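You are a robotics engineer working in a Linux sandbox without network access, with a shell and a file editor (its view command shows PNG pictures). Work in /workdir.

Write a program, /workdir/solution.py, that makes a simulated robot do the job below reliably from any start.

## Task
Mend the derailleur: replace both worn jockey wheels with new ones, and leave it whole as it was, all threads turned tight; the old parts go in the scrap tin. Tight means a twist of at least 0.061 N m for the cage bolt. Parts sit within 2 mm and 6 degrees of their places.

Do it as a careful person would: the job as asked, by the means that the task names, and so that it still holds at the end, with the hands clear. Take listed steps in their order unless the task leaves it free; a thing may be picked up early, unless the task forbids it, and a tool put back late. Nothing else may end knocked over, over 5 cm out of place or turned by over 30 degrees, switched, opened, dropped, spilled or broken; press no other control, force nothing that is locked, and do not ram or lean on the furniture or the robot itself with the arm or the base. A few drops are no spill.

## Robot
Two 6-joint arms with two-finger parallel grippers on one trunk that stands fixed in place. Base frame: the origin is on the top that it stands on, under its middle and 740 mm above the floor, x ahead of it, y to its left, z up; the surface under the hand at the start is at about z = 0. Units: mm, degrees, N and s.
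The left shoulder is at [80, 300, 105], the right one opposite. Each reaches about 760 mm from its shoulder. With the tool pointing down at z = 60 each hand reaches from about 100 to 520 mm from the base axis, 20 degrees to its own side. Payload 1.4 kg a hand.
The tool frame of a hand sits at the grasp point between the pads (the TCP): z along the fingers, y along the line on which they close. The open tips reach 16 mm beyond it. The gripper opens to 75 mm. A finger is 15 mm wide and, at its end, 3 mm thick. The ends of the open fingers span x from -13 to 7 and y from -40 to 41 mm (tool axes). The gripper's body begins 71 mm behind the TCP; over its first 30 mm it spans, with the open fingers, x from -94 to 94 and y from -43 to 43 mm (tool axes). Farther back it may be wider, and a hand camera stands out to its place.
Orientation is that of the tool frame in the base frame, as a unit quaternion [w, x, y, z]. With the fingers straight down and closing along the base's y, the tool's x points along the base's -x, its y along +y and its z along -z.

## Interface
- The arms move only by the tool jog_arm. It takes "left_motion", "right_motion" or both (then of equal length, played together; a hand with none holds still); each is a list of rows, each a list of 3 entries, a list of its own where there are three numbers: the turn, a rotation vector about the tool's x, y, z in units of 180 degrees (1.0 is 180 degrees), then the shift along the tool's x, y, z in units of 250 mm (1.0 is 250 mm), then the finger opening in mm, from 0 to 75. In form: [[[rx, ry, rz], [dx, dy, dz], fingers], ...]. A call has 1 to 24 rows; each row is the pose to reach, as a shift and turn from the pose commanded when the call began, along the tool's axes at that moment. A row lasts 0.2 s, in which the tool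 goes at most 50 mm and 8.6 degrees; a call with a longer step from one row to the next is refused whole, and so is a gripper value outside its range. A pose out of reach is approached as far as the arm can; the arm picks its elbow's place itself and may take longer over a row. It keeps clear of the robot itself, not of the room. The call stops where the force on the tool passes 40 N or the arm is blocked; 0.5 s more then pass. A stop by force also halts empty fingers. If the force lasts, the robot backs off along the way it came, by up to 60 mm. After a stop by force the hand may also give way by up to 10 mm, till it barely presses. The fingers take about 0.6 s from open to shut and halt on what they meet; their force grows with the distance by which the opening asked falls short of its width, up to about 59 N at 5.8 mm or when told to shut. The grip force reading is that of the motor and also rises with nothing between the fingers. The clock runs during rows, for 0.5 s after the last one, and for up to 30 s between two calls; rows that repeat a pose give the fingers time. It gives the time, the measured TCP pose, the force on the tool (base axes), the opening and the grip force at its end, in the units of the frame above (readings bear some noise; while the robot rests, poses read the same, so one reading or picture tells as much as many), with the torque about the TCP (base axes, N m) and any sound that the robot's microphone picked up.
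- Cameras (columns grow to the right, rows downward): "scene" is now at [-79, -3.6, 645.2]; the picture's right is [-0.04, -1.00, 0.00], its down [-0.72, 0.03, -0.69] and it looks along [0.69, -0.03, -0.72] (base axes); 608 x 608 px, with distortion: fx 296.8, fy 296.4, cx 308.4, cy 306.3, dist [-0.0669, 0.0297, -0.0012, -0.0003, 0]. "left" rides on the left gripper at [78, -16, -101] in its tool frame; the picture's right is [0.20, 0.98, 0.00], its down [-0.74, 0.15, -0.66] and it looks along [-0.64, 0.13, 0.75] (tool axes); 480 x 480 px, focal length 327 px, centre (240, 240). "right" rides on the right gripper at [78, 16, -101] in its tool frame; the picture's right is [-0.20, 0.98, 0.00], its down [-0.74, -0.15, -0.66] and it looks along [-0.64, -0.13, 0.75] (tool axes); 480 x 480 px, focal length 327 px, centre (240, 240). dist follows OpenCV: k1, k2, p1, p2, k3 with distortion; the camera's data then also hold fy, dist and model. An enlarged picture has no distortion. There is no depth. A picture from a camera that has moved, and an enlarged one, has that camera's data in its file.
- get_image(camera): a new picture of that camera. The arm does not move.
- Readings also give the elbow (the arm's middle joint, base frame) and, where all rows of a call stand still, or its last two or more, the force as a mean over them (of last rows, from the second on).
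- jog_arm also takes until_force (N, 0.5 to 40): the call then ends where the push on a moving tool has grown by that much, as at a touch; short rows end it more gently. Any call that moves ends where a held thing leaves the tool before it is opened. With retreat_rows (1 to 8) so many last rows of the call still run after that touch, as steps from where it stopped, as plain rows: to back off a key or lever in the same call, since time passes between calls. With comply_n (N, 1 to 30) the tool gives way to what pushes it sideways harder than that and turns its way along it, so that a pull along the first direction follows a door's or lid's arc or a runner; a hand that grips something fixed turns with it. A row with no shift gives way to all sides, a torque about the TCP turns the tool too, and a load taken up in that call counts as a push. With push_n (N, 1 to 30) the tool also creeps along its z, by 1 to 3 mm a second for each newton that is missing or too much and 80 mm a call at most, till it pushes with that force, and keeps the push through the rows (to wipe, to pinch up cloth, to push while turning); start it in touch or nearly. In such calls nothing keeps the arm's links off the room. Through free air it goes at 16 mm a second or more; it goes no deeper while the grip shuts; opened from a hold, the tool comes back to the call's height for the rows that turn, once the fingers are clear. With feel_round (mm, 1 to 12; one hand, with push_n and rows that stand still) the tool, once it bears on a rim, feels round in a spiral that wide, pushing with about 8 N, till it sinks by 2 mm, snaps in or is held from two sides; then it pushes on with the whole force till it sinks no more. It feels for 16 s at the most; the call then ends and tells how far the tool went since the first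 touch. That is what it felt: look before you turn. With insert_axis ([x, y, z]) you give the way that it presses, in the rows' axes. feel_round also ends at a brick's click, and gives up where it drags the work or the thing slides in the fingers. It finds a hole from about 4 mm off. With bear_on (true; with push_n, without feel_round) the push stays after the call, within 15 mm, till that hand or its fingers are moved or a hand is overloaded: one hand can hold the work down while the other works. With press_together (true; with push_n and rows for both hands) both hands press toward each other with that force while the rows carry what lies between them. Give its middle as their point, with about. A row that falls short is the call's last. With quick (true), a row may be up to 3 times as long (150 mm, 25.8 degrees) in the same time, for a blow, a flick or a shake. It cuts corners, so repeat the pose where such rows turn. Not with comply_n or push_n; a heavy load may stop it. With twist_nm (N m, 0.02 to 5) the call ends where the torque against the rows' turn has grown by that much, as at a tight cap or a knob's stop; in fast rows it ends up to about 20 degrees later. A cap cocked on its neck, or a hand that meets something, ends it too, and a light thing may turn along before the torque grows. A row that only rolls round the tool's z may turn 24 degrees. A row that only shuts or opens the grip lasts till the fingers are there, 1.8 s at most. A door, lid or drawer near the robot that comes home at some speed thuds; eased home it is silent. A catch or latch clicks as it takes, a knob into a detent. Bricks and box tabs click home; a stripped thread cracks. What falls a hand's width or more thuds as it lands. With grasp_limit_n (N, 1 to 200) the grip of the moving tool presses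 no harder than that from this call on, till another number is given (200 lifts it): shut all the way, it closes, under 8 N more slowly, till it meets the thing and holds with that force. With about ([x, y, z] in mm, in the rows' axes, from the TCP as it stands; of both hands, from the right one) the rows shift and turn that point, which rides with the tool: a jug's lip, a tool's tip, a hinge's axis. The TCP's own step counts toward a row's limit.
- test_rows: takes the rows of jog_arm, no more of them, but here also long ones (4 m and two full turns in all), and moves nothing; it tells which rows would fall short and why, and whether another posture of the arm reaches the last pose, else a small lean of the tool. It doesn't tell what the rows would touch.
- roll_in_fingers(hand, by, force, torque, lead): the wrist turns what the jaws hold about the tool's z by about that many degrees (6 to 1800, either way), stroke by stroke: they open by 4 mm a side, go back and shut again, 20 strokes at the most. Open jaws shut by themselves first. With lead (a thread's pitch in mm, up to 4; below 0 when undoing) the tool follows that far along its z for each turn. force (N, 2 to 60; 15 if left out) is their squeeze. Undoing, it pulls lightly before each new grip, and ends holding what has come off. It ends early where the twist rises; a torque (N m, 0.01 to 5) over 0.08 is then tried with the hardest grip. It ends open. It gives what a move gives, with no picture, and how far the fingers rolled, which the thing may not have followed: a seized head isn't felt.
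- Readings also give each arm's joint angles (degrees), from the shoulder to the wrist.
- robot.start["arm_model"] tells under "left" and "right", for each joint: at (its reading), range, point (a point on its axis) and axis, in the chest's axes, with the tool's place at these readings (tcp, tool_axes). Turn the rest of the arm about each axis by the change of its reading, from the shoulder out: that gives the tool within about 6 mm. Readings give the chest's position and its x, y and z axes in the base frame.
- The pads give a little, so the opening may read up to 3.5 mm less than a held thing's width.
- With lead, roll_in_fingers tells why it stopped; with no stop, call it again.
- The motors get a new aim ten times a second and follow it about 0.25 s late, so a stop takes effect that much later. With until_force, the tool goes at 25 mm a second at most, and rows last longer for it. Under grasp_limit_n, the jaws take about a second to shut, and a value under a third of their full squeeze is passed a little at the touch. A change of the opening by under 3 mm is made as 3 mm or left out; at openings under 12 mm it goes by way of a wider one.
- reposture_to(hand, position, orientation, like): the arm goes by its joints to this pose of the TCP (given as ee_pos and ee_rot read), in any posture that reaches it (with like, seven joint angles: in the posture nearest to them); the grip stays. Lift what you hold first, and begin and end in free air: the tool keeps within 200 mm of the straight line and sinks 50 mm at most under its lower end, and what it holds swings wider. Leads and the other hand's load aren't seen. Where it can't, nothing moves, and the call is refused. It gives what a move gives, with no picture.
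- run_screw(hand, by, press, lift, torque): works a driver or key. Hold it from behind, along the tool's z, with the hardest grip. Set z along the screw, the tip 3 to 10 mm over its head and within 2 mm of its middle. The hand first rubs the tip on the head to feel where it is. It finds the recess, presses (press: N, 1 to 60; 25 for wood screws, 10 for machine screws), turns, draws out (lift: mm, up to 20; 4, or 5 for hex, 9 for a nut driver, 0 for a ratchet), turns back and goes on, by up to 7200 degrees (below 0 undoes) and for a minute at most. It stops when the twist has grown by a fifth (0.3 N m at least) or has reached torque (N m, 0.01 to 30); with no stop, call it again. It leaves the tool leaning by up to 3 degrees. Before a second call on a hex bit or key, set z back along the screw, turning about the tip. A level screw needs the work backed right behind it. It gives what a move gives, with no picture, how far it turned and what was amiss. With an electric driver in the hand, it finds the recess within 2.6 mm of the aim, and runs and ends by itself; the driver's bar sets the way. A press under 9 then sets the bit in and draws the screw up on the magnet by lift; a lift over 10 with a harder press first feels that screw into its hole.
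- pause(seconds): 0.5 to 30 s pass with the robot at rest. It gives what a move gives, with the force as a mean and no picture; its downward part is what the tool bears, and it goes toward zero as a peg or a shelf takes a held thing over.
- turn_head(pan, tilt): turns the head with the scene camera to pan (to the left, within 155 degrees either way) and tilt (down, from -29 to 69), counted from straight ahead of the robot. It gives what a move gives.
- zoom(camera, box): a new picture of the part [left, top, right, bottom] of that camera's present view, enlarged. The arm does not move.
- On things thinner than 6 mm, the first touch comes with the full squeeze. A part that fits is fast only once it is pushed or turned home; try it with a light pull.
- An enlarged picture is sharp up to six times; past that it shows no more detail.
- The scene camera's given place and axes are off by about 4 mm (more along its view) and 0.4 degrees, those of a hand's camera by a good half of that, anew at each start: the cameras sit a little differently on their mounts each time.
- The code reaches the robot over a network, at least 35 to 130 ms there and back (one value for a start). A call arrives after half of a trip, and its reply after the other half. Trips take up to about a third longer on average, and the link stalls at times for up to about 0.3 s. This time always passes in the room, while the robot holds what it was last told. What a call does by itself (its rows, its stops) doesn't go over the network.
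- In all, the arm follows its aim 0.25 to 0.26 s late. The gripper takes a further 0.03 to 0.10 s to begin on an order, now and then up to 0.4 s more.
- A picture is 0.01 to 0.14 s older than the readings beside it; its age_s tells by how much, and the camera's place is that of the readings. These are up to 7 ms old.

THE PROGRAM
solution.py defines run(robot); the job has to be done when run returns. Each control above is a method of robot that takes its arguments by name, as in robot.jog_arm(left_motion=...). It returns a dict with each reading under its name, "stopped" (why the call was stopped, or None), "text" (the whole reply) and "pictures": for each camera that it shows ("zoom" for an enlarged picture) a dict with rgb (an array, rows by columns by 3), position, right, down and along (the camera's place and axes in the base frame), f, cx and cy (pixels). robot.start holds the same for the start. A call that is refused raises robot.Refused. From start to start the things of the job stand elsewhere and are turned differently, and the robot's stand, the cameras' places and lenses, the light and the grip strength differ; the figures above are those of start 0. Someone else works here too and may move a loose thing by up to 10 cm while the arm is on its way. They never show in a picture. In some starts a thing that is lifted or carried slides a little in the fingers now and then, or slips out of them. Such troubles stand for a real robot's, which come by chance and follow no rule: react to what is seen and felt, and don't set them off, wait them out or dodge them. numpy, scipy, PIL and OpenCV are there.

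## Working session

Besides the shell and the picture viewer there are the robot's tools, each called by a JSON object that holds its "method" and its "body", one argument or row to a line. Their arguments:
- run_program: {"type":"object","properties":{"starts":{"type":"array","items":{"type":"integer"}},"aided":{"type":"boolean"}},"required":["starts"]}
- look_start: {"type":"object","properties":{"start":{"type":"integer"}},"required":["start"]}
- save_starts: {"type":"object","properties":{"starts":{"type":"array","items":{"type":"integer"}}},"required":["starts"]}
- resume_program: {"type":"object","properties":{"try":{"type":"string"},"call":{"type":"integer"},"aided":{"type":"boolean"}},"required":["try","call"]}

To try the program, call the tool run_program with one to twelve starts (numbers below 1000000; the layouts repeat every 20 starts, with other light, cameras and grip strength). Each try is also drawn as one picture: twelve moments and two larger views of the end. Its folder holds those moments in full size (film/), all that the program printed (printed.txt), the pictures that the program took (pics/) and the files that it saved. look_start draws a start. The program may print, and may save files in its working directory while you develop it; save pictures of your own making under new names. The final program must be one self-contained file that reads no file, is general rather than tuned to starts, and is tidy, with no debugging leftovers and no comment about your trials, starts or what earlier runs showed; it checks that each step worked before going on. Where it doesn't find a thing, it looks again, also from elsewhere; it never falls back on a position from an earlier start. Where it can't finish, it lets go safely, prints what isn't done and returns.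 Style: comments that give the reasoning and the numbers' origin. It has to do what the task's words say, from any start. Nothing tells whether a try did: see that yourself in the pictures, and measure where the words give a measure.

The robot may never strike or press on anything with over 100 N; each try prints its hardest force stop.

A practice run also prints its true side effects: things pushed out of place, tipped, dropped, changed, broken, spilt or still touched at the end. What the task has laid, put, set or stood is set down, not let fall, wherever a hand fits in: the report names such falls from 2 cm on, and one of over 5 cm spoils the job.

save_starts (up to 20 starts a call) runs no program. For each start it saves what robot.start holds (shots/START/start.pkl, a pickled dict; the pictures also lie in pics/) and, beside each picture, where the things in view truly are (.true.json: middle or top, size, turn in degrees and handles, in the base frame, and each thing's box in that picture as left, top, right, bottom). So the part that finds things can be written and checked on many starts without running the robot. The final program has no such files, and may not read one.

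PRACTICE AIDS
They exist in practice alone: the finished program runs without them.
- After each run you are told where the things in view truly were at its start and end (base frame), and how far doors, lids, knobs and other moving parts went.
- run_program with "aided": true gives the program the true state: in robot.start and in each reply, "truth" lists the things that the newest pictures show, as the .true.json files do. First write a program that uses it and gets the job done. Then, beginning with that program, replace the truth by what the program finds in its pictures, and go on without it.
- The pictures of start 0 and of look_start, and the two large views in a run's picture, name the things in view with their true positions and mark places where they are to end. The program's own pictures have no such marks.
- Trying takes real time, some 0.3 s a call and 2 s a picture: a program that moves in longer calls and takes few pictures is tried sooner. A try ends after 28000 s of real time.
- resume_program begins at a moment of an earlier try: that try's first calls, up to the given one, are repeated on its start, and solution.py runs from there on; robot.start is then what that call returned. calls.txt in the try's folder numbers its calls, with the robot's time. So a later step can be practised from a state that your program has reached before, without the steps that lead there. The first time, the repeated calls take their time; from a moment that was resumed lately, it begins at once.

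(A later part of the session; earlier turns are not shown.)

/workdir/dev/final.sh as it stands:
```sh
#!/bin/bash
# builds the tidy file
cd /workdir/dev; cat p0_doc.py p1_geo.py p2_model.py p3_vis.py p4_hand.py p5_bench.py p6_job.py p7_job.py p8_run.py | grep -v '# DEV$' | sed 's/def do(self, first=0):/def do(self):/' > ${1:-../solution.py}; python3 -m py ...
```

```bash
cd /workdir/dev; ./final.sh /tmp/final.py; wc /tmp/final.py; sed -n 1,420p /tmp/final.py
```

```text
 1833 12517 97735 /tmp/final.py
"""Replaces both jockey wheels of a derailleur that lies in its cradle on a job board.

The head's camera finds the board and the scrap tin.  The arms read some millimetres and degrees
wrong, so each hand is steered by its own camera, which finds its pose from the edges of the board's
fixtures before every fine move.  The two cage bolts are undone with the fingers and stood in their
holder, the cage plate is laid aside, the worn wheels go in the tin and the new ones onto the posts;
then the plate and the bolts go back, and the twist that each bolt stands up to is measured.

Every step checks its outcome, and is taken up again from where the work stands if that is amiss.
The sizes of the board, the parts and the fingers were measured in the robot's own pictures; only
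the sizes are known beforehand, and where things stand is found anew each time.
"""
import itertools
from contextlib import suppress
from dataclasses import dataclass

import cv2
import numpy as np
from scipy.linalg import block_diag
from scipy.spatial.transform import Rotation

# ----------------------------------------------------------------------------------------------
# Geometry.  Lengths are in mm.  "Board frame": origin under the job board's middle, on the table
# top; x runs along the board's short side away from the robot, y to the left, z up.
# ----------------------------------------------------------------------------------------------


def vec(*values):
    return np.array(values, float)


def norm(v):
    return float(np.linalg.norm(v))


def turn(rotvec):
    """Rotation matrix of a rotation vector in radians."""
    return cv2.Rodrigues(np.asarray(rotvec, float))[0]


def turn_of(matrix):
    """Rotation vector in radians of a rotation matrix."""
    return Rotation.from_matrix(matrix).as_rotvec()


def about_z(degrees):
    return turn(vec(0, 0, np.radians(degrees)))


def wrap(angle, period=360.0):
    return (angle + period / 2) % period - period / 2


def pointing_down(yaw):
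    """Tool axes with the fingers straight down.  At yaw 0 the camera is on the robot's side."""
    return about_z(yaw) @ np.diag([-1.0, 1.0, -1.0])


def spread_of(shift, degrees):
    """Covariance of a pose from the spreads of its shift and its turn (a number or one for each axis)."""
    return np.diag(np.r_[np.ones(3) * shift, np.ones(3) * np.radians(degrees)] ** 2)


class Pose:
    """A rigid transform: the place p and the axes R of one frame in another."""

    def __init__(self, p=(0, 0, 0), R=np.eye(3)):
        self.p, self.R = np.array(p, float), np.array(R, float)

    def __matmul__(self, other):
        return Pose(self.p + self.R @ other.p, self.R @ other.R)

    def __call__(self, points):
        return np.asarray(points, float) @ self.R.T + self.p

    def inverse(self):
        return Pose(-self.R.T @ self.p, self.R.T)

    def shifted(self, x=0.0, y=0.0, z=0.0):
        return Pose(self.p + vec(x, y, z), self.R)

    def stepped(self, step):
        """Shifted by step[:3] and turned by step[3:] about its own place, in the outer axes."""
        return Pose(self.p + step[:3], turn(step[3:]) @ self.R)

    def step_to(self, other):
        return np.r_[other.p - self.p, turn_of(other.R @ self.R.T)]

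    @property
    def yaw(self):
        """Heading of the y axis, which is the same for a part and for a tool pointing down."""
        return float(np.degrees(np.arctan2(-self.R[0, 1], self.R[1, 1])))

    @property
    def tilt(self):
        return float(np.degrees(np.arccos(min(1.0, abs(self.R[2, 2])))))


SHOULDER, ELBOW, PITCH, SWING, ROLL = 1, 2, 3, 4, 5  # among the six joints; the last three are the wrist's


class Arm:
    """Kinematics of one arm from the robot's own description; angles in degrees."""

    JOINTS = [0, 1, 3, 4, 5, 6]  # entry 2 of the description has no axis and no range

    def __init__(self, start, side):
        model, chest = start["arm_model"][side], np.array(start["chest position"])
        self.at = np.array(model["at"])[self.JOINTS]
        self.range = np.array(model["range"])[self.JOINTS]
        self.points = np.array(model["point"])[self.JOINTS] + chest
        axes = np.array(model["axis"])[self.JOINTS]
        self.axes = axes / np.linalg.norm(axes, axis=1)[:, None]
        self.tool = Pose(model["tcp"] + chest, turn(turn_of(np.array(model["tool_axes"]).T)))

    def forward(self, q):
        """The tool's pose, and its shift and turn for each radian of each joint."""
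        R, shift, axes, points = np.eye(3), np.zeros(3), [], []
        for axis, point, angle in zip(self.axes, self.points, np.radians(q - self.at)):
            axes.append(R @ axis)
            points.append(R @ point + shift)
            R = R @ turn(axis * angle)
            shift = points[-1] - R @ point
        pose, axes = Pose(shift, R) @ self.tool, np.array(axes)
        return pose, np.vstack([np.cross(axes, pose.p - np.array(points)).T, axes.T])

    def inverse(self, goal, seed):
        """Joint angles for a pose, whatever their ranges; None beyond the arm's length."""
        q, weight = seed.copy(), vec(1, 1, 1, 200, 200, 200)  # 200 mm: the wrist's length
        for _ in range(40):
            pose, jacobian = self.forward(q)
            error, jacobian = pose.step_to(goal) * weight, jacobian * weight[:, None]
            if norm(error) < 0.01:
                return q
            step = np.degrees(np.linalg.solve(jacobian.T @ jacobian + 10 * np.eye(6), jacobian.T @ error))
            q += step * min(1.0, 25 / np.abs(step).max())  # a longer step might jump to another posture
        return None

    def bearing(self, point):
        """Heading in degrees from the arm's first axis to a point."""
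        return float(np.degrees(np.arctan2(*(point[:2] - self.points[0, :2])[::-1])))

    def aimed_at(self, pose):
        """Rough joint angles for a pose with the fingers down, to start the search from."""
        bearing = self.bearing(pose.p)
        return vec(bearing * self.axes[0, 2], 20, 85, 70, 90, wrap(pose.yaw - bearing) * np.sign(self.axes[5, 2]))

    def margins(self, q):
        return np.minimum(q - self.range[:, 0], self.range[:, 1] - q)


# What a surface is made of.  VAGUE things hide others but their own outline is not trusted;
# ANY stands for a background that is not known.
MAT, WOOD, DARK, STEEL, RED, VAGUE, ANY = range(7)


class Solid:
    """A convex prism along its frame's z, with points on its edges for the cameras to find.

    circle (x, y, radius) marks it as a cylinder; holes are such circles, drilled through it.
    """

    def __init__(self, outline, z0, z1, stuff, spacing=None, circle=None, holes=(), pose=Pose()):
        self.outline, self.z0, self.z1, self.stuff = np.array(outline, float), z0, z1, stuff
        self.spacing, self.circle, self.holes, self.pose = spacing, circle, holes, pose
        sides = np.roll(self.outline, -1, 0) - self.outline
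        out = np.c_[sides[:, 1], -sides[:, 0]] / np.linalg.norm(sides, axis=1)[:, None]
        self.normals = np.vstack([np.c_[out, np.zeros(len(out))], [[0, 0, 1], [0, 0, -1]]]) @ pose.R.T
        self.offsets = np.r_[(out * self.outline).sum(1), z1, -z0] + self.normals @ pose.p

    def at(self, pose):
        return Solid(self.outline, self.z0, self.z1, self.stuff, self.spacing, self.circle, self.holes,
                     pose @ self.pose)

    def edges(self, eye):
        """Points on the edges, and the edges' directions there."""
        points, ways = [np.zeros((0, 3))], [np.zeros((0, 3))]
        levels = [] if self.spacing is None else {self.z0, self.z1}

        def line(a, b):
            count = int(norm(b - a) / self.spacing)
            points.append(a + np.outer((np.arange(count) + 0.8) / (count + 0.6), b - a))  # clear of the corners
            ways.append(np.tile((b - a) / (norm(b - a) + 1e-9), (count, 1)))

        def rim(x, y, radius, z):
            out = ring(0, 0, 1, int(2 * np.pi * radius / self.spacing))
            points.append(np.c_[(x, y) + radius * out, np.full(len(out), z)])
            ways.append(np.c_[-out[:, 1], out[:, 0], np.zeros(len(out))])

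        for z in levels:
            for circle in [*self.holes, self.circle] if self.circle else self.holes:
                rim(*circle, z)
            for a, b in [] if self.circle else zip(self.outline, np.roll(self.outline, -1, 0)):
                line(np.r_[a, z], np.r_[b, z])
        if levels:
            feet = self.outline
            if self.circle:  # a cylinder's flanks are the two lines where the sight grazes it
                sight = self.pose.inverse()(eye)[:2] - self.circle[:2]
                angles = np.arctan2(sight[1], sight[0]) + vec(-1, 1) * np.arccos(min(1.0, self.circle[2] / norm(sight)))
                feet = self.circle[:2] + self.circle[2] * np.c_[np.cos(angles), np.sin(angles)]
            for foot in feet:
                line(np.r_[foot, self.z0], np.r_[foot, self.z1])
        return self.pose(np.vstack(points)), np.vstack(ways) @ self.pose.R.T

    def hit(self, eye, rays):
        """How far each ray goes till it meets the solid; infinite where it passes."""
        slope = rays @ self.normals.T
        slope[slope == 0] = 1e-12
        crossing = (self.offsets - self.normals @ eye) / slope
        enter, leave = np.where(slope < 0, crossing, -np.inf).max(1), np.where(slope > 0, crossing, np.inf).min(1)
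        meets = (enter > 0) & (enter <= leave + 1e-6)
        if self.holes:
            holes = np.array(self.holes)
            ends = self.pose.inverse()(eye + rays * np.array([enter, leave])[..., None])
            meets &= ~(np.linalg.norm(ends[:, :, None, :2] - holes[:, :2], axis=3) < holes[:, 2]).all(0).any(1)
        return np.where(meets, enter, np.inf)

    def clearance(self, points):
        """About how far the nearest of the points is outside of the solid."""
        return float((points @ self.normals.T - self.offsets).max(1).min())


def ring(x, y, radius, count):
    angles = np.arange(count) * 2 * np.pi / count
    return np.c_[x + radius * np.cos(angles), y + radius * np.sin(angles)]


def box(x0, x1, y0, y1, z0, z1, stuff, spacing=None):
    return Solid([(x0, y0), (x1, y0), (x1, y1), (x0, y1)], z0, z1, stuff, spacing)


def cylinder(x, y, radius, z0, z1, stuff, spacing=None, holes=()):
    # 20 sides, 0.6 % larger so that they straddle the circle.
    return Solid(ring(x, y, 1.006 * radius, 20), z0, z1, stuff, spacing, (x, y, radius), holes)


def first_hit(solids, eye, rays, beyond):
    """For each ray: how far it goes, and what it meets."""
    reaches = np.array([np.full(len(rays), 1e9)] + [solid.hit(eye, rays) for solid in solids])
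    return reaches.min(0), np.array([beyond] + [solid.stuff for solid in solids])[reaches.argmin(0)]


def placed(solids, pose):
    return [solid.at(pose) for solid in solids]


def room_between(points, solids):
    return min(solid.clearance(points) for solid in solids)

# ----------------------------------------------------------------------------------------------
# The job board and the parts.  The sizes are those at which their edges show in the hand cameras'
# pictures; the last number of a solid is the spacing of the edge points that are sought on it.
# ----------------------------------------------------------------------------------------------
MAT_Z, MAT_HALF = 9.0, (135, 280)
FIXTURES = [
    box(-134.45, 134.25, -279.8, 279.8, -2, MAT_Z, MAT, 6),  # the mat; its shadow makes its side seem 2 mm taller
    box(-63.8, -16.1, -61.9, -18.6, MAT_Z, 42.4, WOOD, 3),   # block under the cage's end
    box(-53.2, -41.9, 50.2, 77.7, MAT_Z, 30.5, WOOD, 3),     # four cheeks round the derailleur
    box(-3.4, 43.7, 77.5, 91.3, MAT_Z, 30.5, WOOD, 3),
    box(-3.4, 43.7, 36.6, 50.0, MAT_Z, 30.5, WOOD, 3),
    box(81.0, 92.3, 37.9, 65.7, MAT_Z, 30.5, WOOD, 3),
    box(69.6, 100.8, -126.2, -94.4, MAT_Z, 48.6, WOOD, 3),   # the driver's stand
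    box(-101.9, -88.0, -141.1, -89.6, MAT_Z, 26.6, WOOD, 3),  # holder for the bolts
    box(-103.6, -65.0, -203.2, -196.0, MAT_Z, 20.8, WOOD, 3),  # two rails for the plate
    box(-103.6, -65.0, -234.9, -227.9, MAT_Z, 20.8, WOOD, 3),
    cylinder(90, 150, 8.6, MAT_Z, 21, WOOD, 3),              # four pegs for wheels
    cylinder(90, 215, 8.6, MAT_Z, 21, WOOD, 3),
    cylinder(-70, 145, 8.6, MAT_Z, 21, WOOD),
    cylinder(-70, 230, 8.6, MAT_Z, 21, WOOD),
]
DERAILLEUR = [
    cylinder(-26, 64, 14.6, MAT_Z, 44.6, DARK, 3),           # the cage's pivot
    box(-14, 48, 50.5, 77.4, MAT_Z, 36.5, DARK),             # the link and its steel cover
    box(-7.6, 43, 53.9, 73.6, 36.5, 37.0, STEEL, 3),
    box(42, 80, 37, 77, MAT_Z, 48, VAGUE),                   # hanger end and barrel adjuster
    box(46, 72, 70, 100, 18, 36, VAGUE),
    box(-49, -31, -36, 36, 42.4, 46, VAGUE),                 # inner cage plate
    box(-46, -20, 40, 60, 42.4, 46, VAGUE),
    *[cylinder(-40, y, 13.5, 42.4, 46, VAGUE) for y in (-36, 36)],
    box(-25.5, -16.3, -46, -26, 42.4, 46, VAGUE),            # two lugs of the block hold its end
    box(-63.7, -54.5, -46, -26, 42.4, 46, VAGUE),
]
DRIVER = [box(76, 94, -150, -70, 114, 134, VAGUE), cylinder(85, -110, 6, 49, 114, VAGUE)]
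BEHIND = [box(180, 500, -240, 240, 0, 300, VAGUE)]           # the leaflet stands there
POSTS, POST_TOP = [vec(-40, -36), vec(-40, 36)], 56.0
PEGS, PEG_TOP = [vec(-70, 145), vec(-70, 230)], 21.0
HOLES, HOLDER_TOP = [vec(-95, -129), vec(-95, -101)], 27.0
RAILS, RAIL_TOP = vec(-84, -215), 21.0

TIN_HALF, TIN_HEIGHT, TIN_FLOOR = (62.5, 50), 26.0, 4.0
TIN_WALLS = [box(*sides, 0, TIN_HEIGHT, VAGUE)
             for sides in ((-63, -59, -50, 50), (59, 63, -50, 50), (-63, 63, -50, -46), (-63, 63, 46, 50))]
TIN_BOTTOM = box(-63, 63, -50, 50, 0, TIN_FLOOR, VAGUE)
TIN_HULL = [box(-66, 66, -54, 54, 0, TIN_HEIGHT + 2, VAGUE)]


def wheel_shape(stuff, hub, disc, hole, root, tip):
    """A jockey wheel of eleven teeth, about its middle: the radii of its disc and of the holes in that,
    and a tooth's (radius, half width) at its root and at its tip."""
    tooth = Solid([(root[0], -root[1]), (tip[0], -tip[1]), tip, root], -1.1, 1.1, stuff, 1.5)
    holes = [(x, y, hole) for x, y in ring(0, 0, 14.25, 11)]
    return [cylinder(0, 0, disc, -1.1, 1.1, stuff, 1.5, holes), cylinder(0, 0, 10.5, -4, 3.7, hub, 1.5),
            *[tooth.at(Pose(R=about_z(k * 360 / 11))) for k in range(11)]]


def plate_shape():
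    """The cage plate, about the middle of its top.  Steel mirrors the room, so only that face is sought."""
    solids = [box(-7.75, 7.75, -30, 30, 0, 0, STEEL, 1.5), box(-7, 7, -30, 30, -3, -0.2, VAGUE)]
    for end in (-36, 36):
        solids += [cylinder(0, end, 11.9, 0, 0, STEEL, 1.0, [(0, end, 2.95)]),
                   cylinder(0, end, 11, -4, -3, VAGUE, holes=[(0, end, 9)])]
    return solids


# A post's end and its dark bore, whose edges show 0.9 mm under POST_TOP.
POST = [cylinder(0, 0, 4.2, -0.9, -0.9, STEEL, 0.5), cylinder(0, 0, 2.35, -0.89, -0.89, DARK, 0.4)]


@dataclass(eq=False)
class Kind:
    """What parts of one sort share."""
    shape: list      # solids whose edges the cameras seek
    hull: list       # plain solids that stand for it as an obstacle
    radius: float    # how far about its origin it is looked at
    top: float       # heights over its origin: of its top, and of the fingertips that take it
    tips: float
    width: float     # what the fingers read when they hold it
    opening: float   # of the fingers that go down round it
    slide: np.ndarray  # how it may slide and swing between the pads: a covariance in tool axes
    turns: tuple = (0,)  # degrees about its axis over which it is sought
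    hover: float = 6.0   # how high over its place it is held to be looked at

    @property
    def outline(self):
        return np.array([(x, y, 0) for solid in self.hull for x, y in solid.outline])


TEETH = tuple(range(-16, 17, 4))  # a wheel looks the same every 32.7 degrees
DISC = [cylinder(0, 0, 26, -1.5, 1.5, VAGUE), cylinder(0, 0, 12, -4, 4, VAGUE)]
WHEEL_SLIDE = spread_of((2, 0.6, 0.7), (0.7, 3, 4))
# Wheels are taken by their teeth, with the fingertips well under them.  The widths read a mm or two
# less than the parts measure, since the pads give; the openings leave 5 mm or more on each side.
NEW = Kind(wheel_shape(RED, STEEL, 18.4, 2.22, (17.9, 4.25), (25.3, 0.93)), DISC,
           radius=26, top=4, tips=-3.8, width=47.5, opening=62, slide=WHEEL_SLIDE, turns=TEETH)
WORN = Kind(wheel_shape(DARK, DARK, 18.8, 1.95, (17.9, 3.75), (24.4, 0.1)), DISC,
            radius=26, top=4, tips=-3.0, width=46.5, opening=62, slide=WHEEL_SLIDE, turns=TEETH)
PLATE = Kind(plate_shape(),
             [box(-9, 9, -30, 30, -4, 0.5, VAGUE), *[cylinder(0, y, 13, -4, 0.5, VAGUE) for y in (-36, 36)]],
             radius=48, top=0, tips=-5.0, width=15.2, opening=30, slide=spread_of((2, 0.3, 0.7), (0.5, 2, 0.5)),
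             turns=tuple(range(-14, 15, 2)))
# An M5 bolt, about its tip: 8 mm of thread, the first of them chamfered, under a head 5 mm high.
# The head's rounded top shows no sure edge, so the bolt's tilt is not sought.
BOLT = Kind([cylinder(0, 0, 2.52, 1.05, 8, STEEL, 0.4), cylinder(0, 0, 4.25, 8, 8, STEEL, 0.5),
             cylinder(0, 0, 4.1, 8.2, 12.5, VAGUE)], [cylinder(0, 0, 5, 0, 13, VAGUE)],
            radius=8, top=13, tips=9.6, width=6.2, opening=19, slide=spread_of((1, 0.15, 0.3), 0.01), hover=12)


@dataclass(eq=False)
class Part:
    name: str
    kind: Kind
    pose: Pose  # where it was last seen or set down


# ----------------------------------------------------------------------------------------------
# The hand, in tool axes: from the robot's description, and the fingers as its own camera shows them.
# ----------------------------------------------------------------------------------------------
TIP_Z = 15.0
HAND_F = 327.0  # a hand camera's focal length in px
# Straight stretches of one finger's outline, y counted outward from its pad: (from, to, points,
# the side on which the background lies).
FINGER_LINES = [((6.06, 3.41, 11), (5.95, 7.39, -11), 12, 1), ((6.07, 10.71, -20), (5.92, 21.72, -46), 14, 1),
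                ((-9.96, 0, 10), (-46.69, 0, -40), 20, -1)]
FINGER_TIP = [(6, 0, 15), (6, 3, 15), (-7, 0, 15), (-7, 3, 15)]
FINGER_KNEE = [(6, 0, -15), (6, 8.5, -15), (-28, 0, -15), (-28, 8.5, -15)]
FINGER_ROOT = [(6, 0, -66), (6, 25, -52), (6, 28, -70), (-62, 0, -62), (-62, 25, -62)]
PALM = [(x, y, z) for x in (14, -90) for y in (-75, 75) for z in (-70, -100)]


def hand_outline(opening):
    """Points on the fingers and on the gripper's body, to keep them clear of things."""
    def frame(x0, x1, y0, y1, z, spacing):
        xs, ys = (np.linspace(a, b, int((b - a) / spacing) + 2) for a, b in ((x0, x1), (y0, y1)))
        return [(x, y, z) for x in xs for y in ys]

    finger = []
    for z in (15, 10, 5, 0, -5, -10, -20, -35, -50, -65):  # it widens and thickens toward its root
        thickness = np.interp(z, (-52, -15, 15), (25, 8.5, 3))
        finger += frame(-7 + 0.7 * (z - 15), 6, 0, thickness, z, 4 if z > -15 else 12)
    finger = np.array(finger) + vec(0, opening / 2, 0)
    body = [frame(-94, 94, -43, 43, z, 15) for z in (-71, -90, -110, -130)]
    return np.vstack([finger, finger * vec(1, -1, 1), *body])

# ----------------------------------------------------------------------------------------------
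# Seeing: a model's edges are drawn into a picture, and its pose is bent till they lie on the
# picture's own edges.
# ----------------------------------------------------------------------------------------------
EITHER_WAY = np.full(3, np.nan)  # a mix for an edge whose colours are not known
# A surface's tint is its red-to-green ratio over that of the mat; it is the same in any light.
GREY_TINT, WOOD_TINT = 1.19, 1.41


def rise_in(change, mixes):
    """How much of a change in colour goes the way that an edge should."""
    known = (change * mixes).sum(-1)
    return np.where(np.isnan(known), 0.6 * np.linalg.norm(change, axis=-1), known)  # 0.6: a grey step counts once


class View:
    """A picture without distortion, the camera's pose, and the part of it that fingers hide."""

    def __init__(self, picture, camera, mat_ratio=None):
        self.rgb, self.camera = picture["rgb"], camera
        self.f, self.centre = picture["f"], vec(picture["cx"], picture["cy"]) - 0.5
        self.size = np.array(self.rgb.shape[1::-1])
        self.hidden = np.zeros(self.rgb.shape[:2], bool)
        self._smooth = {}
        # The mat's red-to-green ratio takes the light's colour out of what follows.  Nothing else
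        # of any size is as green, so it is the lowest ratio that a fiftieth of a wide view has.
        pixels = cv2.resize(self.rgb, (120, 120), interpolation=cv2.INTER_AREA).reshape(-1, 3).astype(float)
```

```bash
sed -n 420,800p /tmp/final.py
```

```text
        pixels = cv2.resize(self.rgb, (120, 120), interpolation=cv2.INTER_AREA).reshape(-1, 3).astype(float)
        ratios = (pixels[:, 0] / (pixels[:, 1] + 1))[(pixels[:, 1] > 30) & (pixels.max(1) < 240)]
        self.mat_ratio = mat_ratio or float(np.median(ratios[ratios < np.percentile(ratios, 2) + 0.07]))

    def smooth(self, sigma):
        if sigma not in self._smooth:
            self._smooth[sigma] = cv2.GaussianBlur(self.rgb.astype(np.float32), (0, 0), sigma)
        return self._smooth[sigma]

    def project(self, points):
        local = self.camera.inverse()(points)
        return local[..., :2] / np.maximum(local[..., 2:], 1.0) * self.f + self.centre

    def depth(self, points):
        return (points - self.camera.p) @ self.camera.R[:, 2]

    def rays(self, pixels):
        pixels = np.atleast_2d(pixels)
        return np.c_[(pixels - self.centre) / self.f, np.ones(len(pixels))] @ self.camera.R.T

    def on_level(self, pixels, z):
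        rays = self.rays(pixels)
        return self.camera.p + rays * (z - self.camera.p[2]) / rays[:, 2:]

    def shows(self, pixels):
        inside = ((pixels > 3) & (pixels < self.size - 4)).all(-1)
        index = np.clip(pixels, 0, self.size - 1).astype(int)
        return inside & ~self.hidden[index[..., 1], index[..., 0]]

    def sample(self, pixels, sigma):
        pixels = pixels.astype(np.float32)
        return cv2.remap(self.smooth(sigma), pixels[..., 0], pixels[..., 1], cv2.INTER_LINEAR,
                         borderMode=cv2.BORDER_REPLICATE)

    def colours(self, points, others=()):
        """Tint and green level at a grid of points; NaN where unseen or where one of others shows."""
        pixels = self.project(points)
        colours = self.sample(pixels, 0.9)
        seen = self.shows(pixels) & (self.depth(points) > 30)
        seen[seen] = first_hit(others, self.camera.p, points[seen] - self.camera.p, ANY)[1] == ANY
        return np.where(seen, [colours[..., 0] / (colours[..., 1] + 1) / self.mat_ratio, colours[..., 1]], np.nan)

    def hide_fingers(self, tool, opening):
        mask = np.zeros(self.hidden.shape, np.uint8)
        pieces = [(np.array(piece) + vec(0, opening / 2, 0)) * vec(1, sign, 1)
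                  for piece in (FINGER_TIP + FINGER_KNEE, FINGER_KNEE + FINGER_ROOT) for sign in (1, -1)]
        for piece in pieces + [PALM]:
            corners = np.round(self.project(tool(piece))).astype(np.int32)
            cv2.fillConvexPoly(mask, cv2.convexHull(corners), 1)
        grow = 11  # px: the width of the blur
        self.hidden = cv2.dilate(mask, cv2.getStructuringElement(cv2.MORPH_ELLIPSE, (grow, grow))) > 0

    def contrast(self):
        """For each pair of stuffs, the mix of R, G and B that rises from the first to the second."""
        warm = 1.5 * vec(1, -self.mat_ratio, 0)  # zero on the mat, in light and in shadow alike
        table = np.zeros((ANY + 1, ANY + 1, 3))
        for a, b, mix in [(MAT, WOOD, warm), (DARK, WOOD, warm), (DARK, MAT, vec(0, 1, 0)),
                          (DARK, STEEL, vec(0.3, 0.4, 0.3)), (MAT, STEEL, vec(1, -0.4 * self.mat_ratio, 0)),
                          (RED, STEEL, vec(-0.6, 1, 0)), (MAT, RED, warm), (STEEL, WOOD, vec(1, 0, -1)),
                          (ANY, RED, vec(0.6, -0.8, 0)), (DARK, ANY, vec(0, 1, 0)), (ANY, STEEL, EITHER_WAY)]:
            table[a, b], table[b, a] = mix, -mix
        return table

    def across(self, points, ways):
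        """Where edge points fall in the picture, and the directions across their edges."""
        pixels = self.project(points)
        along = self.project(points + 0.1 * ways) - pixels
        length = np.linalg.norm(along, axis=1) + 1e-9
        return pixels, np.c_[-along[:, 1], along[:, 0]] / length[:, None], length

    def expected_edges(self, solids, others=(), beyond=WOOD):
        """The solids' edge points that should show as a border between two known stuffs."""
        found = [solid.edges(self.camera.p) for solid in solids]
        points, ways = np.vstack([f[0] for f in found]), np.vstack([f[1] for f in found])
        pixels, normals, length = self.across(points, ways)
        depth = self.depth(points)
        keep = (depth > 30) & self.shows(pixels) & (length * depth > 0.03 * self.f)  # not seen end on
        points, pixels, normals, depth = points[keep], pixels[keep], normals[keep], depth[keep]
        gap = 2.5 * max(1.0, self.f / 500)  # both stuffs must reach this far, in px
        probes = np.vstack([pixels + step * normals for step in (0, -0.4 * gap, 0.4 * gap, -gap, gap)])
        reach, stuff = first_hit([*solids, *others], self.camera.p, self.rays(probes), beyond)
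        reach, stuff = reach.reshape(5, -1), stuff.reshape(5, -1)
        mixes = self.contrast()[stuff[1], stuff[2]]
        keep = (reach[0] > depth - 1) & (stuff[1] == stuff[3]) & (stuff[2] == stuff[4]) & mixes.any(1)
        return points[keep], normals[keep], mixes[keep]

    def seek_edges(self, points, normals, mixes, reach):
        """Along each normal, the steepest rise within reach px: its place and its steepness."""
        pixels, steps = self.project(points), np.arange(-reach - 0.5, reach + 0.75, 0.5)
        lines = pixels[:, None] + steps[:, None] * normals[:, None]
        along = np.c_[normals[:, 1], -normals[:, 0]][:, None]
        colours = sum(self.sample(lines + side * along, 1.5 if reach > 5 else 0.9) for side in (-1.5, 0, 1.5)) / 3
        rise = rise_in(colours[:, 2:] - colours[:, :-2], mixes[:, None])
        steps, rows = steps[1:-1], np.arange(len(points))
        best = np.argmax(rise * (1 - 0.5 * (steps / reach) ** 2), 1)  # the nearer of two is favoured
        for _ in range(3):  # that favour shifts the peak, so climb to the true one; a parabola then refines it
            best = np.clip(best, 1, len(steps) - 2)
            best += np.argmax([rise[rows, best + k] for k in (-1, 0, 1)], 0) - 1
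        best = np.clip(best, 1, len(steps) - 2)
        a, b, c = (rise[rows, best + k] for k in (-1, 0, 1))
        offset = steps[best] + 0.5 * np.clip((a - c) / np.minimum(2 * (a - 2 * b + c), -1e-6), -1, 1)
        peak = (b >= a) & (b >= c) & (b > 1.2)  # grey levels a px; less than that is grain
        return pixels + offset[:, None] * normals, np.where(peak, b, 0.0)

    def slopes(self, points, normals, about):
        """Px that each point moves across its edge for a shift, and a turn about a place, of the model."""
        local = self.camera.inverse()(points)
        shift = np.c_[normals, -(normals * local[:, :2]).sum(1) / local[:, 2]] * self.f / local[:, 2:]
        shift = shift @ self.camera.R.T
        return np.c_[shift, np.cross(points - about, shift)]

    def support(self, points, normals, mixes, sigma):
        """For each of many placings of the same edge points, how well the picture bears it out.
        A step of 8 grey levels counts in full, so that a few glaring edges do not outvote the rest."""
        pixels = self.project(points)
        rise = self.sample(pixels + sigma / 2 * normals, sigma) - self.sample(pixels - sigma / 2 * normals, sigma)
        return (np.clip(rise_in(rise, mixes) / 8, -0.3, 1) * self.shows(pixels)).sum(-1)


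class Fit:
    """A fitted pose, the edge points that bore it out, and what they told (an inverse covariance)."""

    def __init__(self, pose, agreeing=0, expected=0, information=np.zeros((6, 6))):
        self.pose, self.agreeing, self.expected, self.information = pose, agreeing, expected, information
        self.share = agreeing / max(expected, 1)


def fit_edges(view, guess, spread, edges_at, reaches, moves_camera, start=None):
    """Robust Gauss-Newton fit of the camera's or a part's pose; spread is the guess's covariance.
    Edges are sought within each of the reaches in turn, in px; faint or far ones weigh little."""
    pose, stiffness = start or guess, np.linalg.inv(spread)
    fit = Fit(pose)
    for reach in reaches:
        if moves_camera:
            view.camera = pose
        points, normals, mixes = edges_at(pose)
        if len(points) < 6:
            return Fit(pose)
        found, steepness = view.seek_edges(points, normals, mixes, reach)
        own = pose.inverse()(points)
        for round_ in range(5):
            if moves_camera:
                view.camera = pose
            else:
                points = pose(own)
            misses = ((found - view.project(points)) * normals).sum(1)
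            slopes = view.slopes(points, normals, pose.p) * (-1 if moves_camera else 1)
            weights = np.clip(steepness / 5, 0, 1) / (1 + (misses / max(reach / (2 + round_), 0.6)) ** 2) ** 2
            information = slopes.T @ (slopes * weights[:, None])
            pull = slopes.T @ (weights * misses) - stiffness @ guess.step_to(pose)
            pose = pose.stepped(np.linalg.solve(information + stiffness, pull))
        agree = (steepness > 0) & (np.abs(misses) < max(1.0, view.f / 600))
        fit = Fit(pose, int(agree.sum()), len(points), information)
    if moves_camera:
        view.camera = pose
    return fit


def find_camera(view, solids, others, spread, lost):
    """The camera's pose over the board.  A hand may lie 6 degrees from where it reads, so when it is lost,
    turns of up to 8 degrees are searched first."""
    guess = start = view.camera
    if lost:
        points, normals, mixes = view.expected_edges(solids, others)
        if len(points) < 20:
            return Fit(guess)
        pick = np.linspace(0, len(points) - 1, min(len(points), 200)).astype(int)
        nod = np.arange(-8, 8.1, 0.6)
        turns = Rotation.from_rotvec([(a, b, c) for a in nod for b in nod for c in range(-6, 7, 2)], degrees=True)
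        turns = turns.as_matrix()
        local = np.einsum("nj,vjk->vnk", guess.inverse()(points[pick]), turns)
        best = np.argmax(view.support(guess(local), normals[pick], mixes[pick], 3.0))
        start = Pose(guess.p, guess.R @ turns[best])
    reaches = (14, 10, 7, 4, 3) if lost else (9, 5, 3)
    return fit_edges(view, guess, spread, lambda pose: view.expected_edges(solids, others), reaches, True, start)


def find_part(view, shape, guess, spread, others=(), turns=(0,), wide=None, beyond=ANY):
    """A part's pose in the board frame.  Level shifts of up to wide mm and the given turns about
    its own axis are searched first; spread is how far it may then be bent from there."""
    def edges_at(pose):
        return view.expected_edges(placed(shape, pose), others, beyond)

    size = view.f / max(30.0, float(view.depth(guess.p)))  # px to a mm
    start, best = guess, 0.0
    for angle in turns if wide else ():
        turned = guess @ Pose(R=about_z(angle))
        points, normals, mixes = edges_at(turned)
        if len(points) >= 6:
            pick = np.linspace(0, len(points) - 1, min(len(points), 120)).astype(int)
            step = max(wide / 12, 2 / size)
            grid = np.arange(-wide, wide + step / 2, step)
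            shifts = np.array([(x, y, 0) for x in grid for y in grid])
            blur = round(0.7 * step * size, 1)  # px: enough for an edge to be felt between two steps
            scores = view.support(points[pick] + shifts[:, None], normals[pick], mixes[pick], blur)
            if scores.max() / len(pick) > best:
                start, best = turned.shifted(*shifts[scores.argmax()]), scores.max() / len(pick)
    return fit_edges(view, Pose(guess.p, start.R), spread, edges_at, (9, 5, 3), False, start)


def level_grid(xs, ys, z, step):
    """Points on a level; rows go along x and columns along y."""
    x, y = np.meshgrid(np.arange(*xs, step), np.arange(*ys, step), indexing="ij")
    return np.dstack([x, y, np.full(x.shape, float(z))])


def find_rectangle(grid, evidence, half, band, guess=None):
    """The pose of the rectangle that best holds the evidence for it (1) and keeps that against it (-1)
    in a band round it, and its score in square mm.  A guess is kept as far as the evidence leaves it open."""
    step = grid[1, 0, 0] - grid[0, 0, 0]
    reach = int(norm(np.add(half, band)) / step) + 1
    around = level_grid((-reach, reach + 1), (-reach, reach + 1), 0, 1) * step
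    evidence, best = np.pad(evidence.astype(np.float32), reach), (-np.inf, None)
    for yaw in guess.yaw + np.arange(-4, 5, 2) if guess else range(-90, 90, 2):
        outside = (np.abs(around @ about_z(yaw))[..., :2] - half).max(2)
        stencil = np.clip(-2 * outside / step, -1, 1) * (outside < band)
        scores = cv2.matchTemplate(evidence, stencil.astype(np.float32), cv2.TM_CCORR) * step ** 2
        if guess:  # a mm of straying must gain what it would along 15 mm of outline
            scores = scores - 30 * (np.linalg.norm(grid[..., :2] - guess.p[:2], axis=2) + abs(yaw - guess.yaw))
        index = np.unravel_index(scores.argmax(), scores.shape)
        if scores[index] > best[0]:
            best = scores[index], Pose((*grid[index][:2], 0), about_z(yaw))
    return best[::-1]


def find_board(view):
    """Fit of the board's pose in the frame that the view's camera is given in: first the green rectangle
    on the wooden table, then the fixtures' edges, with the board either way round."""
    grid = level_grid((0, 750), (-600, 600), MAT_Z, 5)  # all that the arms reach
    tint = view.colours(grid)[0]
    rough = find_rectangle(grid, 1.0 * (np.abs(tint - 1) < 0.08) - (tint > WOOD_TINT - 0.1), MAT_HALF, 25)[0]
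    fits = [find_part(view, FIXTURES + DERAILLEUR, rough @ Pose(R=about_z(yaw)), spread_of((15, 15, 5), (0.5, 0.5, 3)),
                      DRIVER, beyond=WOOD) for yaw in (0, 180)]
    return max(fits, key=lambda fit: fit.agreeing)


def find_tin(view, others, guess=None):
    """The scrap tin is the one large grey thing on the board: its pose, and how much of it shows.
    A place counts for it where it looks grey both at the height of its foot and of its rim."""
    evidence = 1.0
    for z in (MAT_Z + 2, MAT_Z + TIN_HEIGHT):
        grid = level_grid((-180, 160), (-330, 330), z, 2.5)
        off = np.abs(view.colours(grid, others)[0] - GREY_TINT)
        evidence = np.minimum(evidence, np.nan_to_num(np.clip((0.1 - off) / 0.03, -1, 1)))
    pose, score = find_rectangle(grid, evidence, TIN_HALF, 16, guess)
    return pose.shifted(z=MAT_Z), score / (4 * np.prod(TIN_HALF))


def find_on_mat(view, half, others):
    """The best patch of a given size that is not green where the mat should be bare, and how much of it shows."""
    grid = level_grid(*[(8 - edge, edge - 8) for edge in MAT_HALF], MAT_Z + 3, 2.5)
    pose, score = find_rectangle(grid, np.nan_to_num(np.sign(view.colours(grid, others)[0] - 1.1)), half, 0)
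    return pose, score / (4 * np.prod(half))


def find_mount(picture, guess, opening):
    """A hand camera's true pose in its tool frame, from the outline of the open fingers."""
    points, ways, outward = [], [], []
    for sign in (1, -1):
        for a, b, count, background in FINGER_LINES:
            a, b = ((vec(*end) + vec(0, opening / 2, 0)) * vec(1, sign, 1) for end in (a, b))
            points += list(np.linspace(a, b, count))
            ways += [(b - a) / norm(b - a)] * count
            outward += [vec(0, sign * background, 0)] * count
    view, points = View(picture, guess), np.array(points)
    pixels, normals, _ = view.across(points, np.array(ways))
    normals *= np.sign(((view.project(points + outward) - pixels) * normals).sum(1))[:, None]
    mixes = np.tile((0.5, 0.5, 0.0), (len(points), 1))  # the fingers are darker than all behind them
    # The mounts differ by about 2 mm and a quarter of a degree; four times that is searched.
    grid = np.arange(-8, 8.1, 1.0)
    shifts = np.array([(a, b, c) for a in grid for b in grid for c in grid])
    best = shifts[np.argmax(view.support(points - shifts[:, None], normals, mixes, 2.0))]
    return fit_edges(view, guess, spread_of(2.5, 0.25), lambda pose: (points, normals, mixes), (6, 4, 3), True,
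                     guess.shifted(*best))


# ----------------------------------------------------------------------------------------------
# Moving.
# ----------------------------------------------------------------------------------------------
class Trouble(Exception):
    """A step that could not be done."""


class Lost(Trouble):
    """A part is not where it should be."""

    def __init__(self, part, how):
        super().__init__("the %s %s" % (part.name, how))
        self.part = part


CLEAR_Z = 76.0  # over the loosened bolts, which at 68 mm are the highest things but the driver


def camera_of(picture):
    axes = np.array([picture["right"], picture["down"], picture["along"]]).T
    return Pose(picture["position"], turn(turn_of(axes)))


def tips_at(place, z, yaw):
    """The tool's pose with the fingertips over a place, at a height, pointing straight down."""
    return Pose((place[0], place[1], z + TIP_Z), pointing_down(yaw))


class Hand:
    """One arm, steered by where its camera shows it to be rather than by where it reads."""

    # Degrees by which friction holds each sliding joint behind its command; refined as it moves.
    TRAIL = vec(0.4, 0.55, 0.44, 0.36, 0.26, 0.36)
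    # Degrees by which each joint's true angle wanders about its reading from one look to the next.
    WANDER = vec(0.09, 0.05, 0.05, 0.05, 0.05, 0.06)

    def __init__(self, robot, side, bench):
        self.robot, self.side, self.bench = robot, side, bench
        self.arm = Arm(robot.start, side)
        self.q, self.heading = self.arm.at.copy(), np.zeros(6)
        self.read(robot.start)
        picture = robot.start["pictures"][side]
        self.mount = find_mount(picture, self.reading.inverse() @ camera_of(picture), self.width).pose
        self.opening, self.mat_ratio = 75.0, None
        self.load, self.grip = None, None  # the part in the fingers, and its pose in the tool frame
        # The commanded pose is never read out; it is followed by adding up the rows, from the
        # first reading on.  doubt is its variance in each joint.
        self.command, self.doubt, self.trail = self.reading, np.full(6, 0.15 ** 2), self.TRAIL
        # Kalman state: true minus read joint angles (degrees), the error of the board's pose as
        # this arm's foot has it, and the error of the tool's pose on the wrist.
        self.state = np.zeros(18)  # the joints' spreads add up to the 2 to 6 degrees by which the tool reads wrong
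        self.spread = block_diag(np.diag(vec(2, 2, 3, 4, 2, 3) ** 2), np.eye(6), spread_of(0.4, 0.2))
        self.seen_at = None  # the joint angles at the last look that found the board

    # -- where the hand is ----------------------------------------------------------------------
    def forget_board(self):
        """The board's pose is new from the head's camera, and only as good as that."""
        self.state[6:12], self.spread[6:12], self.spread[:, 6:12], self.seen_at = 0, 0, 0, None
        self.spread[6:12, 6:12] = spread_of((10, 10, 1.5), 0.8)

    def read(self, reply):
        """The pose reads finer than the joint angles do, so they are worked back from it."""
        w, x, y, z = reply[self.side + "_ee_rot"]
        self.reading = Pose(reply[self.side + "_ee_pos"], Rotation.from_quat([x, y, z, w]).as_matrix())
        self.q = self.joints_at(self.reading, np.array(reply[self.side + "_joint angles"])[Arm.JOINTS])
        self.width, self.twist = reply[self.side + "_width"], reply[self.side + "_wrist_torque"][2]

    def joints_at(self, pose, seed):
        q = self.arm.inverse(pose, seed)
        return seed if q is None else q

    def command_q(self):
        return self.joints_at(self.command, self.q)

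    def pose_at(self, q, state):
        board, wrist = self.bench.board.stepped(state[6:12]), Pose().stepped(state[12:])
        return board.inverse() @ self.arm.forward(q + state[:6])[0] @ wrist

    @property
    def pose(self):
        """The tool's true pose in the board frame."""
        return self.pose_at(self.q, self.state)

    @property
    def point(self):
        """The point that is steered, in the tool frame: the load's origin, else between the fingertips."""
        return self.grip.p if self.load else vec(0, 0, TIP_Z)

    @property
    def place(self):
        return self.pose(self.point)

    def at(self, place, yaw):
        """The tool's pose that has the steered point at a place, and the load level."""
        axes = pointing_down(yaw)
        if self.load:
            axes = turn(np.cross(axes @ self.grip.R[:, 2], (0, 0, 1))) @ axes
        return Pose(place - axes @ self.point, axes)

    def margins(self, q):
        """Degrees left to the end of each joint's range, which binds its reading and its true angle alike."""
        return np.minimum(self.arm.margins(q), self.arm.margins(q + self.state[:6]) - 0.7)

    def joints_for(self, pose, seed=None):
        """The readings at which the tool truly has a pose; None where the arm cannot take it.
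```

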